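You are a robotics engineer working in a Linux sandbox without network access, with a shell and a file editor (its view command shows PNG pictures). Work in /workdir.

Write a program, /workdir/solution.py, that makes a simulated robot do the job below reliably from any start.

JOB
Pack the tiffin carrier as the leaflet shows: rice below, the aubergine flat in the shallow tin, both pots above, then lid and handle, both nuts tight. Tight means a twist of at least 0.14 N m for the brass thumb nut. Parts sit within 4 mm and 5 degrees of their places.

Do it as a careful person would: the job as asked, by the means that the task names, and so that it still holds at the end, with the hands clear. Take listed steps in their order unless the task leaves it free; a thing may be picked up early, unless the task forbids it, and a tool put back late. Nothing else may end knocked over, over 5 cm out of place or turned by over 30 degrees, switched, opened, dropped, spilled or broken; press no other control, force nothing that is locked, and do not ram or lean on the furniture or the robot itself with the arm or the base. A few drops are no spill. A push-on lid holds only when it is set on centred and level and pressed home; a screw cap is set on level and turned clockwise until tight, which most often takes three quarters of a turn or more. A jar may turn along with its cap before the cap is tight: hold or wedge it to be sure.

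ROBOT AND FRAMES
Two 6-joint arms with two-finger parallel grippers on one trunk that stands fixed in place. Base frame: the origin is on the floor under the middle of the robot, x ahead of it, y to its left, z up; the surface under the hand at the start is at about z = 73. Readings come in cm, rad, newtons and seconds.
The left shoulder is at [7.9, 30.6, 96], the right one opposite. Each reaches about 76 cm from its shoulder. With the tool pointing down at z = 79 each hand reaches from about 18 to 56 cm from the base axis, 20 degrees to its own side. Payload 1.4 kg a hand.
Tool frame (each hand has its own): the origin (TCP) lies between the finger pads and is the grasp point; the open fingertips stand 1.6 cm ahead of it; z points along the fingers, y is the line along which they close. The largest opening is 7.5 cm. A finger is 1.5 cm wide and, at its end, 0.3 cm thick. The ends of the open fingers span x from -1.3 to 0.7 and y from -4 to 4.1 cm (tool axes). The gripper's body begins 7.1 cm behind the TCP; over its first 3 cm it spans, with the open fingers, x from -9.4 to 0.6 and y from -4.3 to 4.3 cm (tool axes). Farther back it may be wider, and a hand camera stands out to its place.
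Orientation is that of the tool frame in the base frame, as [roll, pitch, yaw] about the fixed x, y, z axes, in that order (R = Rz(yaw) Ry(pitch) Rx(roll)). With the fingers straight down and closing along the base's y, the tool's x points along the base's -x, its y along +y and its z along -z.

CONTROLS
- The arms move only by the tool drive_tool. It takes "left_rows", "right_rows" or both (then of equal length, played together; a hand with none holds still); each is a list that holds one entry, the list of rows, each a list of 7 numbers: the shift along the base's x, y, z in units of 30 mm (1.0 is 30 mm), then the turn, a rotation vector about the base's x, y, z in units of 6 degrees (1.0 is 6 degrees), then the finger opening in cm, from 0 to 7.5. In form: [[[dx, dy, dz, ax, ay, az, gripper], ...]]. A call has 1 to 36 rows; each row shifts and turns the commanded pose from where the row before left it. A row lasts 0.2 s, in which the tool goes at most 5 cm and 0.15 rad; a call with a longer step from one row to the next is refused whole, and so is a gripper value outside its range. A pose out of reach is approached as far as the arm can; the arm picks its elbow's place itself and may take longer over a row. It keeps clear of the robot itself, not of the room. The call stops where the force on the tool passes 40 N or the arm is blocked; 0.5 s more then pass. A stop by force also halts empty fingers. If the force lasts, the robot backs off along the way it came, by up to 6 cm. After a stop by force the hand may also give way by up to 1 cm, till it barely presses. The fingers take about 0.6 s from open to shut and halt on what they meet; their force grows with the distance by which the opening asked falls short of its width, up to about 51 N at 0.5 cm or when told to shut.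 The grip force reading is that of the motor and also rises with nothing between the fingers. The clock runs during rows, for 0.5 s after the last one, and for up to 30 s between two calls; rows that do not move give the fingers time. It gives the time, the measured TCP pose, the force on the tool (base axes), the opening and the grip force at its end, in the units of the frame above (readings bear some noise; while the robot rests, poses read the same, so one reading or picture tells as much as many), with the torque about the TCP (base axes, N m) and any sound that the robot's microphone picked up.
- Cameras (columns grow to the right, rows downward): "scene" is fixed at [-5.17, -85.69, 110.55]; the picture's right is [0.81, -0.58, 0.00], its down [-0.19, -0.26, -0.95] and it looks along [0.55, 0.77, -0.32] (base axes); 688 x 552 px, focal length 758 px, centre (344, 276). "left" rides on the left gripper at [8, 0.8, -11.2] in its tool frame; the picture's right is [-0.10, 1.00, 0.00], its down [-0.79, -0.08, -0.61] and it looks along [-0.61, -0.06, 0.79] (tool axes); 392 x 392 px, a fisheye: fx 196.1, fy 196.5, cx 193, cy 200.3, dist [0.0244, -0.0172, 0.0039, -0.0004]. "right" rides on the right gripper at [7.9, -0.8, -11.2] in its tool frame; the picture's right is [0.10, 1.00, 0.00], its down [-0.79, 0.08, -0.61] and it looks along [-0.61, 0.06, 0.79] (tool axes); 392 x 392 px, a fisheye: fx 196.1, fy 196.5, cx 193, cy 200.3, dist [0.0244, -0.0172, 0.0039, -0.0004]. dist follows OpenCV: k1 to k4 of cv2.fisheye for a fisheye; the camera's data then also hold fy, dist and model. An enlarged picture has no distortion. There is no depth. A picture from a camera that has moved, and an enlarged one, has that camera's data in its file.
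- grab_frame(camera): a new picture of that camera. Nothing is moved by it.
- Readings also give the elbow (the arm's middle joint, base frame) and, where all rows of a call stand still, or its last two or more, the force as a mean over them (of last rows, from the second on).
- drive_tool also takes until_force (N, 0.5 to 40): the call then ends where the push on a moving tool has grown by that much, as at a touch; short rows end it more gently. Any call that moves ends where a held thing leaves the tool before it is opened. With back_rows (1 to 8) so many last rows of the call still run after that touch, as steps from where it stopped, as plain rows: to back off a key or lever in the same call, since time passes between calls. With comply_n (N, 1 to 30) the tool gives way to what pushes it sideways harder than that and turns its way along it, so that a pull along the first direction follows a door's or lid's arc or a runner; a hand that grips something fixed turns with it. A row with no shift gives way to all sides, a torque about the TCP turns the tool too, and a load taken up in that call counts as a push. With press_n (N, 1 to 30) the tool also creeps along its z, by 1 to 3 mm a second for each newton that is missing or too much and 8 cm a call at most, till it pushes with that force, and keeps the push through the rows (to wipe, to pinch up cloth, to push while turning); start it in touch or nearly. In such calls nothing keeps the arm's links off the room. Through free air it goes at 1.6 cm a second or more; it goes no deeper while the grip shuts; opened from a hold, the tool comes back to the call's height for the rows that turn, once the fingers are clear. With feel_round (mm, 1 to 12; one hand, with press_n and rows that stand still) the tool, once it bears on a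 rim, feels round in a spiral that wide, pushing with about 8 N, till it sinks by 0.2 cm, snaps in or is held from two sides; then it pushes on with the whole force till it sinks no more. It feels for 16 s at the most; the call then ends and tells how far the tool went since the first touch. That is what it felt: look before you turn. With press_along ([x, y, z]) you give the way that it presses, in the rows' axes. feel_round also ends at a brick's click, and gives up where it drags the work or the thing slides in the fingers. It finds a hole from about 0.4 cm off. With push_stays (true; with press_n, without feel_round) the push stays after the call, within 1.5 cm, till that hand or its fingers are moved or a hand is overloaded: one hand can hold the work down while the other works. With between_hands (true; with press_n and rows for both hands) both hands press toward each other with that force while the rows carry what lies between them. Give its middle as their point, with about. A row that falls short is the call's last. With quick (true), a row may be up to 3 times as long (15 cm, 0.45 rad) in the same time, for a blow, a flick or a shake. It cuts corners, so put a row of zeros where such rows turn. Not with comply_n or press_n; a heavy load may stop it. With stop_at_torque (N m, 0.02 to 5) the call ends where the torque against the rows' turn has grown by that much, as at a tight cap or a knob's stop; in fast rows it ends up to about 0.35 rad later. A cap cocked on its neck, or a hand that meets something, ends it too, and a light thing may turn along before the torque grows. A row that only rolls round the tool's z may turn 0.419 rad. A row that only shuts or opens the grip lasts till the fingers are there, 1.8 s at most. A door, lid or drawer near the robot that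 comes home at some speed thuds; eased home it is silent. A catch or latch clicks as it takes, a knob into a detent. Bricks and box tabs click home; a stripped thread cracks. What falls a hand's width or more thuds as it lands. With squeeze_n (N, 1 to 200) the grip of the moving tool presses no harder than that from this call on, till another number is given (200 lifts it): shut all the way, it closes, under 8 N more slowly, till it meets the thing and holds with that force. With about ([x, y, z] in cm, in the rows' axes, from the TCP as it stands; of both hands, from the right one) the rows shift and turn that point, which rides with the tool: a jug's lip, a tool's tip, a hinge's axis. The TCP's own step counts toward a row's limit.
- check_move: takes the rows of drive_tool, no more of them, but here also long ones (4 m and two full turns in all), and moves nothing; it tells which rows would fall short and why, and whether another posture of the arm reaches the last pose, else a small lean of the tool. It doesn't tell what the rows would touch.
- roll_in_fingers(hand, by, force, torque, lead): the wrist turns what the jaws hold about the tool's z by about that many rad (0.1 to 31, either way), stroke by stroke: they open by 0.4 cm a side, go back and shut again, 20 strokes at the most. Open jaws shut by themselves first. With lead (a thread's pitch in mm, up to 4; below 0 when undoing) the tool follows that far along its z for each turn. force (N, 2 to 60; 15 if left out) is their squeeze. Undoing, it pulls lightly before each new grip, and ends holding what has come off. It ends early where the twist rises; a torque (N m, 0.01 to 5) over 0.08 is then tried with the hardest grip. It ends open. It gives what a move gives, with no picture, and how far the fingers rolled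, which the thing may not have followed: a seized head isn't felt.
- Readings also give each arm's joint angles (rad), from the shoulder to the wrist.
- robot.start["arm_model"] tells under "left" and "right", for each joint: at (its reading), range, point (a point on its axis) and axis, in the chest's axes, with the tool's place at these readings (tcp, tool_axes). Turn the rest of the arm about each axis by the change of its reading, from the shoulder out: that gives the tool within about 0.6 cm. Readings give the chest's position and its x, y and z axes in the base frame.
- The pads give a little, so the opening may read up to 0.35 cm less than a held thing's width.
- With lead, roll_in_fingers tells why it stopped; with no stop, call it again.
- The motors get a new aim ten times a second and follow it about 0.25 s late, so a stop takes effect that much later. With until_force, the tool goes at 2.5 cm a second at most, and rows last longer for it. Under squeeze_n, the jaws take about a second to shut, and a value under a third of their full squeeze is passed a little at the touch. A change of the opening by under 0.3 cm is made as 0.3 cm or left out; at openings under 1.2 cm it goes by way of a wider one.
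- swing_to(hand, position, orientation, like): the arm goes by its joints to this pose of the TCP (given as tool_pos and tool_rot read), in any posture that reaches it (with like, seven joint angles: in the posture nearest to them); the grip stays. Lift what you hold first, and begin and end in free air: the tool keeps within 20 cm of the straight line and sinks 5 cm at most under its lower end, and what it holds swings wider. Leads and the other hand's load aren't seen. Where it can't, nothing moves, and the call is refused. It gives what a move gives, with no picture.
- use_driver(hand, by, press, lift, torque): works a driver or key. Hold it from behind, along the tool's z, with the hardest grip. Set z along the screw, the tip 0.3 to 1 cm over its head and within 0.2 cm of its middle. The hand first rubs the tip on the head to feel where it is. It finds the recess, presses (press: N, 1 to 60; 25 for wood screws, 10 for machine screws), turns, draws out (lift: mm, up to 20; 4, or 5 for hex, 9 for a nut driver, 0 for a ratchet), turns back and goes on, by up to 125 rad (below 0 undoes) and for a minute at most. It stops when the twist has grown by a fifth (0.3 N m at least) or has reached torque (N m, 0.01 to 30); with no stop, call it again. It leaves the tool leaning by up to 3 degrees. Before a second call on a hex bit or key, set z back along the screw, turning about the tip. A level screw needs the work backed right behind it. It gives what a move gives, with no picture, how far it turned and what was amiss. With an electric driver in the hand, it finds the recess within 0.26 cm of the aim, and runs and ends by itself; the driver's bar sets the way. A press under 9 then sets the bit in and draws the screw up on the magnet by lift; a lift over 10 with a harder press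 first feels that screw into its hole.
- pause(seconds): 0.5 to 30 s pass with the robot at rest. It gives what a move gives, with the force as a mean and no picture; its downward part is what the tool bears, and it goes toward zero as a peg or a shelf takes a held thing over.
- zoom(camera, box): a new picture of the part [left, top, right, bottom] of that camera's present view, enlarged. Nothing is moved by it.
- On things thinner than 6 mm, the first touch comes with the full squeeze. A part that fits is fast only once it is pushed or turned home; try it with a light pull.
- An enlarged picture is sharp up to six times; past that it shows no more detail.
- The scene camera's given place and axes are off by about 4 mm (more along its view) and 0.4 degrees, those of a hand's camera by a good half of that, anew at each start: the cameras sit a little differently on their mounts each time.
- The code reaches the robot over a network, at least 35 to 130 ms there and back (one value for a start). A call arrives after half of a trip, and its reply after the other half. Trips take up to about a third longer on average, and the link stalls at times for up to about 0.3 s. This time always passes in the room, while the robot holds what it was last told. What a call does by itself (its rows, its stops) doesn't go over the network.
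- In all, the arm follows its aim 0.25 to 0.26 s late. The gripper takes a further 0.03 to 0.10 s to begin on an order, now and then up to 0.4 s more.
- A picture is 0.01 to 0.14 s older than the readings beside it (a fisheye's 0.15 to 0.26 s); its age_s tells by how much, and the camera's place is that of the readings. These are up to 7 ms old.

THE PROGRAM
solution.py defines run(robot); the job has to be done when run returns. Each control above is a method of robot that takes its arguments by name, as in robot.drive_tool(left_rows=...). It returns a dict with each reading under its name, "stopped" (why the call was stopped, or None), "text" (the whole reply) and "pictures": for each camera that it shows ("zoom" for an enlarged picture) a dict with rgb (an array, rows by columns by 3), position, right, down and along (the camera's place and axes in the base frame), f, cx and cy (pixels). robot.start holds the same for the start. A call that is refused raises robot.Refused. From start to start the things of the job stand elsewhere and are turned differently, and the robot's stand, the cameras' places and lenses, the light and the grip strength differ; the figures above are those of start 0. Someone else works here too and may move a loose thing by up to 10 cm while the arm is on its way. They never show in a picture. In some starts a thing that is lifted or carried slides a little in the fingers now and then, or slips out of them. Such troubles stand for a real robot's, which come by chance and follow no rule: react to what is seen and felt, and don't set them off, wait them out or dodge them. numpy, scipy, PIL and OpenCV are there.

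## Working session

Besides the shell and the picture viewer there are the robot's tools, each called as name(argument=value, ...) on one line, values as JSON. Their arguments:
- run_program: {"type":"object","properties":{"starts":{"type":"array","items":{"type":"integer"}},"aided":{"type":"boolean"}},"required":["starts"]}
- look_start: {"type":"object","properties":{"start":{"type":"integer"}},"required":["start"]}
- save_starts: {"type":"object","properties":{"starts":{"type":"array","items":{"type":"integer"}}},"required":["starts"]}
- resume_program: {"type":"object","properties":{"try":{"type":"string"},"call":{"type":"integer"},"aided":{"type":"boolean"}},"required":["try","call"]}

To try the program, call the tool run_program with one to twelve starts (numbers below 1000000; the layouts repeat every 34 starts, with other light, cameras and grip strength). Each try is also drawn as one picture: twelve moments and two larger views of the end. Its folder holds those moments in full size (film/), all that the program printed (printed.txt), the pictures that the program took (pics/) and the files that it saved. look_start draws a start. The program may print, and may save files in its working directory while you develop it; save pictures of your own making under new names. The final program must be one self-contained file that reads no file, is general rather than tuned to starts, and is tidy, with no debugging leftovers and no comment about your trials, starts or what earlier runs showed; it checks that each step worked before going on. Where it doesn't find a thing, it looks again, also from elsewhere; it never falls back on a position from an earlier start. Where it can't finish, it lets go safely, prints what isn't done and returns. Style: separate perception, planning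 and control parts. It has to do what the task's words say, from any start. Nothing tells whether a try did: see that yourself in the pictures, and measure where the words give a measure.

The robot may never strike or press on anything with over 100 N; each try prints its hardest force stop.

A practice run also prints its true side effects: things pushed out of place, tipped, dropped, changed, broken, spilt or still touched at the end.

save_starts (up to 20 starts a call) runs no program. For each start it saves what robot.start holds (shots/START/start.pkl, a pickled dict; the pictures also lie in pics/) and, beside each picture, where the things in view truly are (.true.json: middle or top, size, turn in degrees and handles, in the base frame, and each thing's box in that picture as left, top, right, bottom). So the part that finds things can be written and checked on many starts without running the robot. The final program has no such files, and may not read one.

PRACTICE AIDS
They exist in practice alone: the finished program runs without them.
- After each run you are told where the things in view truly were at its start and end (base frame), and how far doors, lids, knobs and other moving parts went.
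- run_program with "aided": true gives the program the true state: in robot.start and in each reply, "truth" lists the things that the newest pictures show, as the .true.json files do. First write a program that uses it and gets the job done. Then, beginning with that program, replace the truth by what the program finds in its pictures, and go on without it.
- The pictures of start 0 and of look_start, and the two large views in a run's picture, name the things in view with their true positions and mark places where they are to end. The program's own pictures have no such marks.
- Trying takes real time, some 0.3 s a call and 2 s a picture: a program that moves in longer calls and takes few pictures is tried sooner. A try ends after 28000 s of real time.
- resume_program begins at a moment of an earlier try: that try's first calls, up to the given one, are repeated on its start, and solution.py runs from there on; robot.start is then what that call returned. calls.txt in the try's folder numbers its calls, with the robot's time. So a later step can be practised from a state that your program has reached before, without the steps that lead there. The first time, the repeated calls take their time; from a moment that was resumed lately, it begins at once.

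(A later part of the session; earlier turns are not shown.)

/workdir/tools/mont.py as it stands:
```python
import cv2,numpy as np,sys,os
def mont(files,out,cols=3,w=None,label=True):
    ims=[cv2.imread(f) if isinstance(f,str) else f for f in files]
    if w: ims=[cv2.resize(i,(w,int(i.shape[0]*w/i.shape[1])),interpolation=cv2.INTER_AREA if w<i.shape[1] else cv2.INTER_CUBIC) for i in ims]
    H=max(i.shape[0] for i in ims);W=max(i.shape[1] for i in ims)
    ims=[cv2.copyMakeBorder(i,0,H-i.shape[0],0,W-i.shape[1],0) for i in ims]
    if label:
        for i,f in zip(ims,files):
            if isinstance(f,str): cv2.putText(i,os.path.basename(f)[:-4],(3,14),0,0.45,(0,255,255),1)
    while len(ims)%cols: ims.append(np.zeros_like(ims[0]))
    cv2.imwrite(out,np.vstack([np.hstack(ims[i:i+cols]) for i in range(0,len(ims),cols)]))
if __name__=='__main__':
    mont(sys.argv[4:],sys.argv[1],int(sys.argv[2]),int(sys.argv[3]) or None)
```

```bash
cd /workdir; cat src/34_eye.py
```

```text
# =============================================================================
# Perception: finding and following the things with a hand's camera
# =============================================================================

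CELL = 0.3  # cm per cell of a view from above
DOUBTS = (0.35, 1.0)
HANDICAPS = {ROUND: 0.15, NUT: 0.25}


def from_above(view, camera, layers, xs, ys, height):
    """A picture's layers laid on a level plane, and which cells the picture shows."""
    grid = np.dstack([*np.meshgrid(xs, ys), np.full((len(ys), len(xs)), height)])
    pixels, shown = view.project(carry(inverse(camera), grid))
    return sample(layers, pixels), shown


def gathered(layer, points, weights):
    """For each cell, the weighted mean of a layer at some points around it."""
    cells = np.round(points[:, :2] / CELL).astype(int)
    half = abs(cells).max()
    kernel = np.zeros((2 * half + 1, 2 * half + 1), np.float32)
    np.add.at(kernel, (half + cells[:, 1], half + cells[:, 0]), weights / len(points))
    return cv2.filter2D(layer, -1, kernel, borderType=cv2.BORDER_CONSTANT)


def sightings(view, camera, shape, floor, xs, ys, stance=np.eye(4)):
    """Places where a picture seems to show a shape, upright or in some other stance, as (score, pose)."""
    face, level = carry(stance, shape.face), carry(stance, shape.face[0] * EZ)[2]
    layers = np.dstack([view.paint(shape.paint), view.tones(None)])
    layers, shown = from_above(view, camera, layers, xs, ys, floor + level)
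    strength, facing = gradients(np.ascontiguousarray(layers[..., 1:]))
    strength = shown * ramp(strength, FAINT_EDGE, 2 * CLEAR_EDGE)
    cosine, sine, paint = strength * np.cos(2 * facing), strength * np.sin(2 * facing), shown * layers[..., 0]
    points, tangents, _ = shape.outline(1000 * stance[2, :3])
    points, tangents = carry(stance, points), tangents @ stance[:3, :3].T
    keep = (abs(points[:, 2] - level) < 0.5) & (abs(tangents[:, 2]) < 0.5)
    across = np.arctan2(tangents[keep, 0], -tangents[keep, 1])
    yaws = np.arange(0, 360 if tilt_of(stance) else 180, 5) * DEG if shape.symmetry else [0.0]
    scores = []
    for yaw in yaws:
        turn = rot(EZ * yaw).T
        scores.append(gathered(cosine, points[keep] @ turn, np.cos(2 * (across + yaw)))
                      + gathered(sine, points[keep] @ turn, np.sin(2 * (across + yaw)))
                      + (0.5 if shape.paint in COLOURED else 0.2) * gathered(paint, face @ turn, 1.0))
    best, found = np.max(scores, axis=0), []
    for _ in range(8):
        row, column = np.unravel_index(best.argmax(), best.shape)
        if best[row, column] > 0.42:
            yaw = yaws[np.argmax([score[row, column] for score in scores])]
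            found.append((best[row, column], upright(xs[column], ys[row], floor, yaw) @ stance))
        cv2.circle(best, (int(column), int(row)), int(max(shape.radius, 2.2) / CELL), 0, -1)
    return found


def face_poses(view, shape, pixel):
    """The two poses in the camera's frame in which a shape's round top covers the patch of its paint at a pixel."""
    patches = cv2.findContours((view.paint(shape.paint) > 0.6).astype(np.uint8),
                               cv2.RETR_EXTERNAL, cv2.CHAIN_APPROX_NONE)[0]
    patches = [cv2.convexHull(patch) for patch in patches if len(patch) > 60]
    patch = max(patches, key=lambda patch: cv2.pointPolygonTest(patch, pixel.tolist(), True), default=None)
    if patch is None or cv2.contourArea(patch) < 100:
        return []
    moments = cv2.moments(patch)
    middle = (np.array([moments['m10'], moments['m01']]) / moments['m00'] - view.centre) / view.focal
    size = np.array([[moments['mu20'], moments['mu11']], [moments['mu11'], moments['mu02']]]) / moments['m00']
    offset = np.c_[np.eye(2), -middle] * view.focal[:, None]
    # The rays through the patch's border form a cone, which two families of planes cut in circles.
    (low, mid, high), axes = np.linalg.eigh(offset.T @ np.linalg.inv(4 * size) @ offset - np.outer(EZ, EZ))
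    ahead = axes[:, 0] * np.sign(axes[2, 0]) * np.sqrt((mid - low) / (high - low))
    across = axes[:, 2] * np.sqrt((high - mid) / (high - low))
    scale = (shape.solids[0].bore or shape.solids[0].radius) / np.sqrt(-low * high)
    return [pose(scale * (high * ahead + end * low * across), tipping(-ahead - end * across)) @ pose(-EZ * shape.height)
            for end in ENDS]


class Eye:
    """The camera of one hand. All that it sees goes into the estimate."""

    def __init__(self, robot, estimate, hand):
        self.robot, self.estimate, self.hand = robot, estimate, hand
        self.gains = np.ones(3)
        self.view = View(robot.start['pictures'][hand.side])
        hand.mount = inverse(hand.reading) @ self.view.reading
        self.camera = estimate.add('camera')
        estimate.put(self.camera, hand.mount, spread_of(0.2, 0.45, 0.3, 0.3), hand)

    def develop(self, picture):
        view = View(picture, self.gains)
        self.estimate.hand_moved(self.hand, view.reading @ inverse(self.hand.mount))
        return view

    def snap(self):
        side = self.hand.side
        self.view = self.develop(self.robot.grab_frame(camera=side)['pictures'][side])
        return self.view

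    def close_up(self, centre, radius):
        """An enlarged picture of the ball about a point."""
        towards = carry(inverse(self.camera.pose), centre)
        rim = unit(carry(pose(towards, tipping(towards)), ring(radius, 0, 16)))
        wanted = rim[:, :2] / rim[:, 2:].clip(0.5)
        low, high = wanted.min(0), wanted.max(0)
        pixel, half = self.view.project(np.r_[(low + high) / 2, 1])[0], 30.0
        # The enlarged picture is flat, and spans the corners of the box that is asked for.
        for _ in range(12):
            corners = self.view.rays(pixel + half * np.array(list(itertools.product(ENDS, ENDS))))
            corners = corners[:, :2] / corners[:, 2:].clip(0.2)
            scale = half / np.ptp(corners, axis=0).max()
            pixel = pixel + scale * (low + high - corners.min(0) - corners.max(0)) / 2
            half = max(33.0, (half + scale * (high - low).max()) / 2)
        half = min(half, self.view.size.min() / 2)
        pixel = pixel.clip(half, self.view.size - half)
        area = np.r_[pixel - half, pixel + half].round().astype(int).tolist()
        return self.develop(self.robot.zoom(camera=self.hand.side, box=area)['pictures']['zoom'])

    def fit(self, view, shape, place, spread, item=None):
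        return Fit(view, shape, inverse(self.camera.pose) @ place, spread,
                   self.estimate.screens(self.camera, shape, place, item))

    def track(self, view, item, doubts=()):
        """Fits a thing or the hand where it is expected, and takes in a good fit.

        `doubts` are distances by which it may have slid or tipped; one is believed if it fits far better.
        """
        spread, moved = self.estimate.spread(item, self.camera), None
        fit = self.fit(view, item.shape, item.pose, spread, item)
        for doubt in doubts:
            if fit.share > 0.3 and not (fit.good and fit.quality > 0.8):
                extra = item.shape.spread(doubt, doubt, *[doubt / np.hypot(item.shape.radius, 2) / DEG] * 2)
                wider = self.fit(view, item.shape, item.pose, spread + extra, item)
                if wider.good and wider.quality > 0.5 and wider.merit > fit.merit + 0.05 + 3 * item.shape.roughness:
                    fit, moved = wider, extra
        if moved is not None:
            self.estimate.loosen(item, moved)
        if fit.good:
            self.estimate.absorb(self.camera, item, fit)
        return fit

    def look(self):
        """Takes a picture and follows what is large enough in it; gives the fits by thing."""
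        view = self.snap()
        sizes = {body: body.shape.extent / np.linalg.norm(body.centre - self.camera.pose[:3, 3])
                 for body in self.estimate.things}
        return {body: self.track(view, body) for body in sorted(sizes, key=sizes.get, reverse=True)
                if sizes[body] > 0.07}

    def examine(self, body):
        return self.track(self.close_up(body.centre, body.shape.extent + 2), body, DOUBTS)

    def find_board(self):
        """Places the board on the green of the last picture."""
        xs, ys = np.arange(0.0, 100), np.arange(-80.0, 80)
        green, shown = from_above(self.view, self.camera.pose, self.view.paint('board'), xs, ys, BOARD_Z)
        cover = cv2.boxFilter(shown * (green - 0.3), -1, (2 * BOARD_HALF).astype(int).tolist())
        row, column = np.unravel_index(cover.argmax(), cover.shape)
        board = self.estimate.board
        self.estimate.put(board, upright(xs[column], ys[row], TABLE_Z), spread_of(2.5, 0.02, 0.02, 3))
        board.known = self.track(self.view, board).good

    def find_platter(self):
        platter = self.estimate.platter
        for _, place in [] if platter.known else self.leads(PLATTER)[:1]:
            fit = self.fit(self.view, PLATTER, place, PLATTER.spread(0.4, 0.6, 2, 3))
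            if fit.convincing and fit.quality > 0.75 and fit.share > 0.45:
                self.estimate.put(platter, place, PLATTER.spread(2, 0.02, 0.05, 5))
                self.estimate.absorb(self.camera, platter, fit)
                for body in self.estimate.things:
                    if body.shape not in FIXED and PLATTER.distance(carry(inverse(place), body.pose[:3, 3])) < 1.5:
                        body.known = False

    def calibrate(self):
        """Learns the camera's colour cast from the board and its mount from the fingers."""
        green = self.view.smooth[self.view.paint('green') > 0.5]
        if len(green) > 2000:
            self.gains *= BOARD_COLOUR / np.median(green / green[:, 1:2], axis=0)
        self.track(self.view, self.hand)

    def leads(self, shape, touched=False):
        """Sightings of a shape on and round the board, and of a small one also on what stands high."""
        xs, ys = (np.arange(middle - half - 18, middle + half + 18, CELL)
                  for middle, half in zip(self.estimate.board.pose[:2, 3], BOARD_HALF))
        areas = [(BOARD_Z, xs[xs > STAND_X + shape.radius / 2 - 3], ys[abs(ys - self.camera.pose[1, 3]) < 40])]
        areas += [(body.pose[2, 3] + body.shape.floor, *body.pose[:2, 3:] + np.arange(-9, 9, CELL))
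                  for body in self.estimate.things if shape.paint in COLOURED and (body.shape.floor or 0) > 2]
        areas += [(*areas[0], FALLEN_BAR)] * (shape is BAR and touched)
        into = inverse(self.estimate.board.pose)
        return [(score, place) for area in areas for score, place in sightings(self.view, self.camera.pose, shape, *area)
                if FURNITURE.distance(carry(into @ place, shape.middle)) > 0]

    def sight_line(self, shape, place):
        return carry(place, shape.face[0] * EZ) - self.camera.pose[:3, 3]

    def recognise(self, view, shape, place, touched):
        """Fits of a shape near a sighting, as (merit, fit, the pose that was supposed, its covariance).

        Small things may lean on an edge; what has been touched may have tumbled.
        """
        ray = self.sight_line(shape, place)
        face, ray = self.camera.pose[:3, 3] + ray, ray / ray[2]
        shift = adjoint(inverse(place) @ self.camera.pose)
        doubt = np.diag(shift @ self.estimate.spread(self.camera) @ shift.T)

        def spread_at(*sizes):
            stance = adjoint(pose(rotation=place[:3, :3]))
            return stance.T @ shape.spread(*sizes) @ stance

        def attempt(guess, across, tilt, up):
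            spread = spread_at(across, 0.1, np.hypot(tilt, doubt[3:5].max() ** 0.5 / DEG), 3)
            along = ray @ guess[:3, :3]
            spread[:3, :3] += (up ** 2 + doubt[2]) * np.outer(along, along)
            return self.fit(view, shape, guess, spread)

        found, sure, foot = [], False, carry(place, shape.skin())[:, 2].min()
        for height in np.unique(self.estimate.floor(face + disc(2.5, 0))):
            flat = pose(place[:3, 3] + ray * (height - foot), place[:3, :3])
            under, around = (self.estimate.floor(carry(flat, ring(0.4 * shape.radius + more, 0, 8))) for more in (0, 0.6))
            if under.max() == height:
                fit, level = attempt(flat, 0.4, 0.5, 0.1), np.ptp(around) == 0 or shape.paint not in COLOURED
                found.append((fit.merit + 0.05, fit, flat, spread_at(2, *((0.02, 0.05) if level else (0.2, 5)), 5)))
                sure |= under.min() > TABLE_Z and under.min() == height and fit.quality > (0.75 if touched else 0.6)
        if (shape.paint in COLOURED or touched and not tilt_of(place)) and not sure:
            axes = [EZ, *(ring(0.5, 0.87, 6) if shape.paint in COLOURED else ring(0.24, 0.97, 6))]
            if shape is NUT or shape is ROUND and touched:
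                axes += [*ring(1, 0, 8), *[-EZ] * (shape is NUT and touched)]
            depth = shape.height / 2 if shape is NUT else shape.face[0, 2]
            guesses = [pose(face - axis * depth, tipping(axis) @ place[:3, :3]) for axis in axes]
            fits = [attempt(guess, 0.4, *((11, 0.8) if shape.paint in COLOURED else (6, 1.5))) for guess in guesses]
            if shape.paint in FOODS:
                pixel = view.project(carry(inverse(self.camera.pose), face))[0]
                guesses = [self.camera.pose @ guess for guess in face_poses(view, shape, pixel)]
                fits += [attempt(guess, 0.1, 3, 0.6) for guess in guesses
                         if tilt_of(guess) < 50 * DEG and gap(guess, place)[0] < 5]
            for fit in fits:
                leaning = self.camera.pose @ fit.pose
                if carry(leaning, shape.skin())[:, 2].min() > TABLE_Z - 1.9:
                    found.append((fit.merit - 0.04 * (1 - leaning[2, 2]), fit, leaning, shape.spread(1, 1, 11, 5)))
        return found

    def find_again(self, body):
        """Seeks the loaded frame round the place where it was. Its top does not show how it is turned."""
        shape, old = body.shape, body.pose
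        for part in self.estimate.bodies:
            if part.parent is body:
                shape = shape.joined(part.shape, part.local)
        tops = sightings(self.view, self.camera.pose, shape, old[2, 3], *old[:2, 3:] + np.arange(-21, 21, CELL))
        guesses = [pose(place[:3, 3], old[:3, :3]) @ turned(yaw * DEG)
                   for _, place in [(0, old), *tops[:3]] for yaw in range(-80, 81, 20)]
        fits = [self.fit(self.view, shape, guess, shape.spread(1, 0.3, 1, 8)) for guess in guesses]
        fit = max(fits, key=lambda fit: fit.quality * (fit.share > 0.5))
        if fit.good and fit.share > 0.5:
            self.estimate.put(body, levelled(self.camera.pose @ fit.pose, old[2, 3]), shape.spread(1, 0.02, 0.05, 5))
            self.estimate.absorb(self.camera, body, fit)

    def discover(self):
        """Searches the last picture for the things whose places are not known."""
        estimate = self.estimate
        self.find_platter()
        for body in estimate.missing:
            if body.loaded:
                self.find_again(body)
        shapes = {body.shape: body.touched for body in estimate.missing if body.shape not in FIXED and not body.loaded}
        leads = [(score, shape, place) for shape in shapes for score, place in self.leads(shape, shapes[shape])]
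        leads = [lead[1:] for lead in sorted(leads, key=lambda lead: -lead[0] - 0.03 * lead[1].radius)]

        def aside(one, other):
            return np.linalg.norm(np.cross(self.sight_line(*one), unit(self.sight_line(*other))))

        for lead in leads:
            shape, place = lead
            wanted = {body.shape: body for body in estimate.missing}
            if shape not in wanted or any(
                    aside(lead, (body.shape, body.pose)) < body.shape.face[:, 1].max() + 0.5
                    for body in estimate.things
                    if body.shape not in FIXED and not (body.shape.floor and shape.paint in COLOURED)):
                continue
            askew = shape.paint in COLOURED or wanted[shape].touched
            rough = self.fit(self.view, shape, place, shape.spread(0.4, *((0.9, 6) if askew else (0.6, 2)), 3))
            if rough.share < 0.7 or rough.merit < (0.85 if shape is CHUTNEY_POT else 0.6 if askew else 0.7):
                continue
            close = self.close_up(carry(place, shape.middle), shape.extent + 1.5)
            found = [result for rival in leads
                     if rival[0] in wanted and aside(lead, rival) < 1.5 and rival[0].radius > 0.7 * shape.radius
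                     for result in self.recognise(close, *rival, wanted[rival[0]].touched)]
            if not found:
                continue
            # The dal in its pot may pass for a round, and a part of either for a nut, but not the other way round.
            _, fit, place, spread = max(found, key=lambda result: result[0] - HANDICAPS.get(result[1].shape, 0))
            if fit.convincing and fit.share > 0.6 and estimate.vacant(carry(self.camera.pose @ fit.pose, fit.shape.middle)):
                estimate.put(wanted[fit.shape], place, spread)
                estimate.absorb(self.camera, wanted[fit.shape], fit)
```

```bash
cd /workdir; cat src/52_handling.py src/60_job.py
```

```text
# =============================================================================
# Control: finding, picking up and setting down
# =============================================================================

SEARCH_SPOTS = [(0, 27), (0, -27), (0, 0), (-14, 42), (14, 42), (-14, -42), (14, -42),
                (-14, 14), (-14, -14), (14, 14), (14, -14)]  # in the board's frame


class Handler:
    """The two arms at work on the things of the estimate."""

    def __init__(self, robot):
        self.estimate = Estimate()
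        arms = [Arm(robot, self.estimate, side) for side in SIDES]
        self.arms = {arm.hand: arm for arm in arms}
        self.carrier = self.estimate.add('frame', FRAME)
        self.carrier_seen = True
        self.planner = Planner(self.estimate, self.carrier)

    def other(self, arm):
        return next(other for other in self.arms.values() if other is not arm)

    def nearest(self, point):
        return min(self.arms.values(), key=lambda arm: np.linalg.norm(arm.hand.linkage.base - point))

    def travel(self, arm, target):
        path = self.planner.route(arm.hand, target)
        if path is None:
            raise Setback('there is no clear way')
        arm.follow(path, CAREFUL if self.estimate.load(arm.hand) else FAST, rest=3)

    def rest(self, arm):
        distance, angle = gap(arm.hand.pose, self.planner.rests[arm.hand])
        if distance > 3 or angle > 0.15:
            self.travel(arm, self.planner.rests[arm.hand])
            arm.grip(OPEN)
            self.look(arm)

    def reach(self, arm, target):
        """Brings one hand to a pose, with the other one out of the way."""
        self.rest(self.other(arm))
        self.travel(arm, target)

    def on_carrier(self, body):
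        return body is not self.carrier and apart(body.pose, self.carrier.pose) < (9 if body.pose[2, 3] > 80 else 5)

    def look(self, arm):
        """Follows all that a hand sees; what has gone from its place is sought in the same picture."""
        fits = arm.eye.look()
        self.seek(arm, [body for body, fit in fits.items() if fit.share > 0.8 and not fit.good
                        and body.parent is None and body.shape not in FIXED and not self.on_carrier(body)])
        return fits

    @staticmethod
    def seek(arm, bodies):
        """Searches a hand's last picture for some things. Gives those not found, which keep their places."""
        for body in bodies:
            body.known = False
        if bodies:
            arm.eye.discover()
        unseen = [body for body in bodies if not body.known]
        for body in unseen:
            body.known = True
        return unseen

    def get_bearings(self):
        """Each hand looks at the whole board, which tells it how its readings err."""
        for arm in self.arms.values():
            start = arm.hand.pose
            arm.follow([raised(start, 100 - start[2, 3]), self.planner.rests[arm.hand]], FAST)
        for arm in self.arms.values():
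            sign = SIDES[arm.side]
            for target in (hand_pose((32, 10 * sign, 100), 0, 0.15), hand_pose((40, 16 * sign, 99), -1.3 * sign, 0.1),
                           self.planner.rests[arm.hand]):
                self.travel(arm, target)
                arm.eye.look()
                arm.eye.calibrate()
                if not self.estimate.board.known:
                    arm.eye.find_board()
                else:
                    arm.eye.find_platter()
        if not self.estimate.board.known:
            raise Setback('the board was not found')
        return True

    def search(self, bodies, near=None):
        """Looks round, from one place after another, until some things are found."""
        targets = carry(self.estimate.board.pose, np.pad(SEARCH_SPOTS, ((0, 0), (0, 1)), constant_values=2))
        if near is not None:
            near = np.r_[near[:2], self.estimate.floor([near]) + 1]
            targets = sorted([near, *targets], key=lambda target: np.linalg.norm(target - near))
        for rank, target in itertools.product(range(3), targets):
            if all(body.known for body in bodies):
                break
            arm = self.nearest(target)
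            for lookout in self.planner.lookouts(arm.hand, target)[rank:rank + 1]:
                with contextlib.suppress(Setback):
                    self.reach(arm, lookout)
                    arm.grip(OPEN)
                    self.look(arm)
                    arm.eye.discover()
        if lost := [body.name for body in bodies if not body.known]:
            raise Failure(f'not found: {", ".join(lost)}')

    def confirm(self, arm, body):
        """Measures a loose thing afresh from close by."""
        self.estimate.loosen(body, body.shape.spread(0.3, 0.03, 0.2, 2))
        overview = self.look(arm).get(body)
        if overview and overview.share < 0.3:
            return
        if not arm.eye.examine(body).good and not (overview and overview.good):
            body.known = False
            raise Setback(f'the {body.name} is not where it was')

    def pick(self, body, move, lift=2.5):
        if not np.isfinite(move.cost):
            body.known = False  # it may have been misjudged
            raise Setback(f'no grip suits the {body.name}')
        arm, grip, grips = self.arms[move.hand], move.grip, GRIPS[body.kind]
        expected = body.pose @ grip
        body.failed_grips.append((arm.hand, expected))  # until it has held
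        arm.grip(self.planner.opening(arm.hand, body, expected))
        self.reach(arm, backed(expected, APPROACH))
        for height in (APPROACH, grips.depth + 0.8):
            arm.settle(backed(body.pose @ grip, height), 0.5)
            self.confirm(arm, body)
            distance, angle = gap(expected, body.pose @ grip)
            if distance > 1.5 or angle > 0.2:
                body.failed_grips.pop()
                raise Setback(f'the {body.name} has moved')
        arm.settle(backed(body.pose @ grip, grips.depth + 0.5), 0.15)
        arm.approach(body.pose @ grip, SLOW)
        body.touched = True
        blocked = arm.miss(body.pose @ grip, TCP)[0][2] < -1.0
        if blocked or all(arm.settle(body.pose @ grip, tolerance, tries=2) > 0.35 for tolerance in (0.08, 0.25)):
            raise Setback(f'the fingers did not get round the {body.name}')
        arm.grip(0.0, grips.squeeze)
        if not self.holds(arm, body):
            raise Setback(f'the fingers missed the {body.name}')
        body.failed_grips.pop()
        self.estimate.hand_over(body, arm.hand)
        self.estimate.loosen(body, body.shape.spread(0.15, 0.1, 1 if body.shape is NUT else 3, 3))
        arm.follow([backed(arm.hand.pose, lift)], SLOW)

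    @staticmethod
    def holds(arm, body):
        width = GRIPS[body.kind].width
        return max(width - 0.55, 0.12) < arm.hand.opening < width + 0.45

    def observe(self, arm, body):
        """Measures a thing against the carrier with both hands' cameras; tells whether they saw it."""
        carrier, loose = self.carrier, body.parent is not self.carrier
        self.estimate.loosen(body, loose * body.shape.spread(0.06, 0.06, 0.3 if body.shape is NUT else 0.7, 0.7))
        self.estimate.loosen(carrier, spread_of(0.08, 0.005, 0.02, 0.4))
        near = body is not carrier and apart(body.pose, carrier.pose) < 12
        fits, seen = [fit for other, fit in arm.eye.look().items() if other is carrier], False
        for eye, margin in [(arm.eye, 2.0), (self.other(arm).eye, 3.0)][:1 + near]:
            view = eye.close_up(body.centre, body.shape.extent + margin)
            fits += [eye.track(view, part) for part in self.estimate.things
                     if carrier in (part, part.parent) and part is not body]
            seen |= eye.track(view, body, DOUBTS if loose and not seen else ()).good
        self.carrier_seen = not near or any(fit.good for fit in fits)
        return seen

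    def release(self, arm, body, rise):
        """Lets go of a thing that stands, lifts the hand clear and looks at the result."""
        self.estimate.hand_over(body, None)
        arm.grip(self.planner.opening(arm.hand, body, arm.hand.pose))
        arm.follow(backed(arm.hand.pose, np.linspace(0, rise, 6)), CAREFUL, rest=3)

    def set_down(self, arm, body, spot):
        """Stands a held thing on the board."""
        self.reach(arm, raised(spot, 2.0) @ inverse(body.local))
        self.observe(arm, body)
        arm.settle(raised(spot, 0.8) @ inverse(body.local), 0.25, body.local[:3, 3])
        arm.approach(raised(spot, -0.2) @ inverse(body.local), SLOW / 2, body.local[:3, 3])
        self.release(arm, body, APPROACH)
        if tilt_of(spot) > 5 * DEG:
            body.known = False
        else:
            self.estimate.put(body, levelled(body.pose, spot[2, 3]), body.shape.spread(0.5, 0.02, 0.05, 3))
            self.confirm(arm, body)

    def shift(self, body, move):
        """Takes a loose thing to another spot on the board."""
        self.pick(body, move)
        self.set_down(self.arms[move.hand], body, move.goal)

    def unload(self, arm, body):
        """Stands a held thing on the board, unless it has slipped out or is caught on the rods."""
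        if not self.holds(arm, body):
            self.estimate.hand_over(body, None)
            body.known = False
            return
        self.observe(arm, body)
        at_rods = body.shape in HOLES and self.on_carrier(body)
        try:
            self.set_down(arm, body, self.planner.refuge(arm.hand, body))
        except Stopped:
            if not (at_rods and body.parent and self.holds(arm, body)):
                raise
            self.release(arm, body, 3)
            body.known = self.carrier.known = False

    def recover(self):
        """After a setback: checks on the frame, sets down what is still held and frees the fingers."""
        carrier, lost = self.carrier, not self.carrier_seen
        jostled = carrier.loaded and any(apart(hand.pose, carrier.pose) < 10 for hand in self.arms)
        for arm in self.arms.values():
            if (lost or jostled) and not self.estimate.load(arm.hand):
                arm.eye.snap()
                lost &= bool(self.seek(arm, [carrier]))
        for arm in self.arms.values():
            if body := self.estimate.load(arm.hand):
                self.unload(arm, body)
            if arm.opening == 0:
                arm.grip(min(arm.hand.opening + 1.4, OPEN))
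                arm.follow([backed(arm.hand.pose, 3)], SLOW)
        carrier.known &= not lost
        self.carrier_seen = True


# =============================================================================
# The job
# =============================================================================

ATTEMPTS = 8
STROKES = 36
OVER_NUT = 2.0  # height at which the fingers pass clear of a nut
STROKE_SPEED, LAST_STEP = 0.25, 0.05  # rad a row
TIGHT, TORQUE_DOUBT = 0.14, 0.08  # N m


class Packer(Handler):
    """Goes through the leaflet's steps and checks each."""

    def __init__(self, robot):
        super().__init__(robot)
        self.loose = [self.estimate.add(name, shape) for name, shape, _ in LEAFLET]
        self.packed = []
        self.site = None
        self.facing = np.eye(4)  # the frame looks the same both ways round

    def persist(self, step, *arguments):
        """Repeats a step until it reports that it is done."""
        setback = None
        for _ in range(ATTEMPTS):
            try:
                if setback:
                    self.recover()
                if step(*arguments):
                    return
            except Setback as error:
                setback = error
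                print(f'Trying again: {setback}')
        raise Failure(setback or 'it took too many moves')

    def in_carrier(self, body):
        return inverse(self.carrier.pose) @ body.pose

    def set_up(self):
        """Brings the frame to where both hands can work above its rods, unless it is there."""
        self.search([self.carrier], self.carrier.centre)
        if self.site is not None and apart(self.site, self.carrier.pose) < 3:
            return
        site, in_way = self.planner.site(zip(self.loose, (goal for _, _, goal in LEAFLET[len(self.packed):])))
        self.planner.watch(site)
        if not np.allclose(abs(inverse(site) @ self.carrier.pose), np.eye(4), atol=0.01):
            for body in in_way:
                self.persist(self.clear_away, body, site)
            self.persist(self.move_frame, site)
        self.site = self.carrier.pose
        if not self.packed:
            self.facing = turned(0 if site[:3, 0] @ self.site[:3, 0] > 0 else np.pi)

    def clear_away(self, body, site):
        self.search([body], body.centre)
        self.shift(body, self.planner.parking(body, None, site))
        return True

    def move_frame(self, site):
        frame, planner = self.carrier, self.planner
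        self.search([frame], frame.centre)
        self.shift(frame, cheapest(planner.setting_down(hand, frame, [site], planner.pick_costs(hand, frame))[0]
                                   for hand in self.arms))
        return True

    def pack(self, shape, goal):
        """Puts a thing of some shape into its place, or brings it a move nearer to that."""
        bodies = [body for body in self.loose if body.shape is shape]
        for body in bodies:
            self.search([body], body.centre)
        self.set_up()
        for body in bodies:
            if tilt_of(body.pose) > TOPPLED:
                self.shift(body, self.planner.righting(body))
                return False
        goal = self.planner.roomiest(shape, self.facing @ goal)
        askew = [body for body in bodies if self.on_carrier(body)]
        plan = self.planner.reseating if askew else self.planner.packing
        moves = {body: cheapest(plan(hand, body, goal) for hand in self.arms) for body in askew or bodies}
        body = min(moves, key=lambda body: moves[body].cost)
        move = moves[body]
        parking = self.planner.parking(body, goal) if move.cost > DETOUR + 2 else NO_MOVE
        if min(move.cost, parking.cost) > BRUSH and tilt_of(body.pose) > 5 * DEG:
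            parking = cheapest([parking, self.planner.righting(body)])
        if parking.cost + DETOUR < move.cost:
            self.shift(body, parking)
            return False
        self.pick(body, move, 0.8 if askew else 2.5)
        self.insert(self.arms[move.hand], body, move.goal)
        if shape is NUT:
            self.estimate.put(body, goal.copy(), NUT.spread(0.02, 0.1, 0.1, 0), self.carrier)
        elif shape is BAR:
            self.estimate.hand_over(body, self.carrier)
        else:
            self.estimate.merge(body, self.carrier, levelled(self.in_carrier(body), goal[2, 3]))
        self.loose.remove(body)
        self.packed.append(body)
        return True

    def aim(self, body, goal, height):
        """The tool's pose with a held thing so high above its place, and the point of the tool that counts."""
        return (self.carrier.pose @ raised(goal, height) @ inverse(body.local),
                carry(body.local, np.mean(HOLES.get(body.shape, [TCP]), axis=0)))

    def line_up(self, arm, body, goal, height, tolerance):
        target, centre = self.aim(body, goal, height)
        arm.settle(target, tolerance, centre, ROD_X if body.shape.symmetry else 0)

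    def lower(self, arm, body, goal, height, speed):
        target, centre = self.aim(body, goal, height)
        arm.approach(target, speed, centre)

    def hover(self, arm, body, goal, entry):
        """Lines a held thing up just above the height at which it first meets the carrier."""
        for height, tolerance in ((1.2, 0.15), (0.5, 0.08)):
            self.line_up(arm, body, goal, entry + height, tolerance)
            if not self.observe(arm, body):
                raise Setback(f'the {body.name} is not to be seen in the fingers')
        self.line_up(arm, body, goal, entry + 0.3, 0.1 if body.shape is NUT else 0.05)

    def threaded(self, body):
        x, y, z = carry(self.in_carrier(body), HOLES[body.shape]).T
        return z.max() < ROD_HEIGHT - 0.55 and np.hypot(abs(x) - ROD_X, y).max() < 0.6

    def thread(self, arm, body, goal):
        """Gets a part's holes over the tips of the rods."""
        entry = ROD_HEIGHT - goal[2, 3] - HOLES[body.shape][0, 2]
        for _ in range(4):
            self.hover(arm, body, goal, entry)
            if body.shape is NUT:
                arm.press()
            else:
                self.lower(arm, body, goal, entry - 1.2, SLOW / 2)
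                self.estimate.loosen(body, body.shape.spread(0.15, 0.15, 3, 1))
            self.estimate.loosen(self.carrier, spread_of(0.15, 0.005, 0.02, 1))
            if self.observe(arm, body) and self.threaded(body):
                return
            if body.shape is NUT:
                arm.press(feel_round=5)
                self.estimate.loosen(self.carrier, spread_of(0.7, 0.005, 0.02, 5))
                if self.observe(arm, body) and self.threaded(body):
                    return
            arm.follow([raised(arm.hand.pose, 2.5)], SLOW)
            self.observe(arm, body)
        raise Setback(f'the {body.name} does not go over the rods')

    def insert(self, arm, body, goal):
        """Brings a held part into its place, lets go and checks how it sits."""
        rise = OVER_RODS - goal[2, 3]
        from_afar = apart(self.in_carrier(body), goal) > 1.5
        if from_afar:
            self.reach(arm, self.aim(body, goal, rise)[0])
        self.observe(arm, body)
        if not self.carrier_seen:
            raise Setback('the frame is not where it was')
        if from_afar:
            self.line_up(arm, body, goal, rise - 0.3, 0.3)
        if body.shape not in HOLES:
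            self.hover(arm, body, goal, self.carrier.shape.face[0, 2] - goal[2, 3])
        elif not self.threaded(body):
            self.thread(arm, body, goal)
        if self.in_carrier(body)[2, 3] > goal[2, 3] + 2:
            self.lower(arm, body, goal, 0.9, 1.5 * SLOW)
            self.observe(arm, body)
        if body.shape is not NUT:
            self.line_up(arm, body, goal, 0.5, 0.1)
            self.lower(arm, body, goal, -0.15, SLOW / 2)
        self.release(arm, body, max(rise, 3))
        self.estimate.loosen(self.carrier, spread_of(0.2, 0.005, 0.02, 1))
        self.estimate.loosen(body, body.shape.spread(0.2, 0.2, 2, 1))
        body.known = self.observe(arm, body)
        if not (body.known and self.sits(body, goal)):
            raise Setback(f'the {body.name} does not sit right')

    def sits(self, body, goal):
        place = self.in_carrier(body)
        if body.shape is NUT:
            return self.threaded(body)
        return (apart(place, goal) < (0.7 if body.shape is ROUND else 0.38)
                and -0.7 < place[2, 3] - goal[2, 3] < 0.35 and tilt_of(place) < (7 if body.shape is ROUND else 4) * DEG)

    def screw_down(self, nut):
        """Runs a nut down its rod, stroke by stroke, and tightens it."""
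        self.search([self.carrier], self.carrier.centre)
        move, grips = cheapest(self.planner.stroke(hand, nut) for hand in self.arms), GRIPS[NUT]
        if not np.isfinite(move.cost):
            raise Setback('the nut is out of reach')
        arm, idling, home, tight = self.arms[move.hand], [0.08], False, False
        arm.grip(grips.narrow)
        self.reach(arm, raised(nut.pose @ move.grip, 2.5))
        self.check_nut(arm, nut)
        for _ in range(STROKES):
            self.pinch_nut(arm, nut, move.grip, 200 if home else grips.squeeze)
            start, stroke = heading(arm.hand, arm.hand.pose), arm.turning(nut.pose, move.goal, STROKE_SPEED)
            if home:
                free, tight = False, self.tighten(arm, nut, move.goal, np.median(idling))
            else:
                free = not arm.swivel(stroke, stop_at_torque=0.12)
                idling += [arm.torque] * free
            home, angle = not (home or free), start - heading(arm.hand, arm.hand.pose)
            nut.local[2, 3] = max(nut.local[2, 3] - PITCH * angle / (2 * np.pi), ROD_HEIGHT - NUT_HOME)
            if not self.holds(arm, nut):
                raise Setback('the fingers slid off the nut')
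            arm.grip(grips.narrow)
            # Low down, the open fingers would catch the handle on their way back.
            arm.follow([raised(arm.hand.pose, OVER_NUT)], CAREFUL, rest=3 * tight)
            self.estimate.loosen(self.carrier, spread_of(0.2, 0.005, 0.02, 1.5) * (1 if free else 9))
            self.estimate.loosen(nut, NUT.spread(0, 0.3 if tight else 0.03, 0, 0))
            if tight:
                break
            arm.swivel(-stroke[::-1] if free else arm.turning(arm.hand.pose @ inverse(move.grip), -angle, STROKE_SPEED))
            fits = arm.eye.look()
            if not all(body in fits and fits[body].good for body in (nut, self.carrier)):
                self.check_nut(arm, nut)
        self.check_nut(arm, nut)
        if not tight or nut.local[2, 3] > ROD_HEIGHT - NUT_HOME + 0.35:
            raise Setback('the nut is not tight')
        return True

    def check_nut(self, arm, nut):
        if not (self.observe(arm, nut) and self.carrier_seen):
            self.carrier_seen = False
            raise Setback('the nut is not where it was')

    def pinch_nut(self, arm, nut, grip, squeeze):
        for height, tolerance in ((OVER_NUT, 0.3), (0, 0.15)):
            if arm.settle(raised(nut.pose @ grip, height), tolerance, carry(inverse(grip), EZ), 0, 4) > 0.5:
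                raise Setback('the fingers did not get round the nut')
        arm.grip(0.0, squeeze)
        if not self.holds(arm, nut):
            raise Setback('the fingers missed the nut')

    def tighten(self, arm, nut, angle, idling):
        """Turns a nut on in small steps; tells whether it resisted enough before it took the carrier along."""
        yaw, torques = yaw_of(self.carrier.pose), [0.0]
        for _ in range(min(int(angle / LAST_STEP), 16)):
            if arm.swivel(arm.turning(nut.pose, LAST_STEP, LAST_STEP)):
                break
            torques.append(arm.torque - idling)
            if min(torques[-2:]) > TIGHT + TORQUE_DOUBT:
                return True
            if len(torques) % 4 == 0:
                self.estimate.loosen(self.carrier, spread_of(0.5, 0.005, 0.02, 4))
                arm.eye.look()
                if wrap(yaw - yaw_of(self.carrier.pose)) > 5 * DEG:
                    return np.mean(torques[-2:]) > TIGHT
        return False

    def stand_clear(self):
        for arm in self.arms.values():
            self.rest(arm)
        return True

    def give_up(self):
        """Sets down what is held, as far as that can be done, and takes the hands away."""
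        with contextlib.suppress(Failure):
            self.persist(lambda: self.recover() or self.stand_clear())


def run(robot):
    packer = Packer(robot)
    to_do = [name for name, _, _ in LEAFLET]
    try:
        packer.persist(packer.get_bearings)
        packer.search([packer.carrier, *packer.loose])
        for _, shape, goal in LEAFLET:
            packer.persist(packer.pack, shape, goal)
            if shape is NUT:
                packer.persist(packer.screw_down, packer.packed[-1])
            to_do.pop(0)
        packer.persist(packer.stand_clear)
        print('The carrier is packed, and both nuts are tight.')
    except Failure as failure:
        packer.give_up()
        print(f'Gave up ({failure}). Not done: {", ".join(to_do) or "taking the hands away"}.')
```

```bash
cd /workdir; grep -n "discover\|  p1[5-9] \|  p2[0-4] " runs/018_start79/log.txt | head -24 | cut -c1-600; python3 tools/mont.py /tmp/m.png 4 400 runs/018_start79/dbg/01[6-9].jpg runs/018_start79/dbg/02[0-3].jpg
```

```text
23:[c24 p15 t29 w81 u8] discover left platter [41.9 47.7 74.5] t0 err[-0.9  0.5 -0. ] T0; frame [50.4 13.5 82.8] t0 err[-0.9  0.5 -0. ] T0; rice [55.9 34.1 76.6] t0 err[-0.9  0.6 -0. ] T0; shallow [35.9 31.9 75.7] t0 err[-1.   0.6  0. ] T0; round [58.3 48.  75. ] t0 err[-0.9  0.7  0. ] T0; round [41.8 50.1 75.6] t0 err[-0.9  0.6  0. ] T0 | missing ['round', 'deep', 'dal', 'chutney', 'lid', 'bar', 'nut', 'nut']
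25:    p15 ?roun! 57v100p0 
27:    p16 boar 83 fram 76 plat 78 shal 75 rice 74 
28:    p17 boar 57s11 fram! 56s84v96p100 plat! 29v89p19 shal! 36s30v100p48 rice! 34v97p80 
29:    p18 ?chut 83v94p100 ?roun 69v100p6 ?dal 84v94p0 
30:    p19 ?lid 74s23v100p100 ?fram 49s11v66p100 ?rice! 21v93p47 ?shal! 30v100p97 ?deep! 24s18v98p71 
31:    p20 ?deep 82s22v100p95 ?rice 76s22v100p3 ?fram! 22v71p96 ?shal! 37s31v100p94 
32:    p21 ?rice! 28s24v100p20 ?fram 80s16v76p99 ?shal! 30s15v100p89 
33:    p22 ?nut 43v100p100 ?roun 58v100p100 ?roun 70v100p100 
34:[c34 p23 t41 w103 u12] discover right frame [50.4 13.2 82.8] t0 err[-0.9  0.2 -0. ] T0; round [ 55.4 -26.9  79.9] t18 err[ -3.8 -74.2   4.9] T0; deep [56.  -6.9 76.6] t0 err[-0.8  0.1 -0. ] T0; chutney [ 39.4 -23.5  75.9] t0 err[-0.5 -0.1 -0. ] T0; lid [38.6 -4.4 75.5] t0 err[-0.7  0.1  0. ] T0; bar [34.7 13.1 76.7] t0 err[-1.1  0.1 -0. ] T0 | missing ['rice', 'shallow', 'dal', 'nut', 'nut']
35:[c34 p23 t41 w103 u12] discover right  | missing ['dal', 'nut', 'nut']
37:    p23 ?bar 84s16v100p75 
39:    p24 boar 68 fram 68s29 bar 70 plat 87 lid 92 shal 61 rice 65s15 chut 69 
42:[c40 p27 t51 w120 u13] discover left nut [ 28.4 -12.1  74.9] t0 err[-1.   0.3 -0.1] T0 | missing ['dal', 'nut']
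45:[c42 p28 t56 w129 u14] discover left  | missing ['dal', 'nut']
48:[c44 p29 t60 w134 u14] discover left  | missing ['dal', 'nut']
54:[c49 p32 t66 w146 u16] discover right nut [ 29.4 -22.3  74.9] t0 err[-0.7  0.1 -0.1] T0 | missing ['dal']
57:[c51 p33 t70 w151 u16] discover right  | missing ['dal']
63:[c56 p36 t76 w163 u17] discover left  | missing ['dal']
68:[c60 p38 t82 w171 u18] discover right  | missing ['dal']
73:[c64 p40 t89 w182 u18] discover left  | missing ['dal']
78:[c68 p42 t96 w192 u19] discover right  | missing ['dal']
83:[c72 p44 t103 w201 u19] discover left  | missing ['dal']
88:[c76 p46 t110 w211 u20] discover right  | missing ['dal']
```

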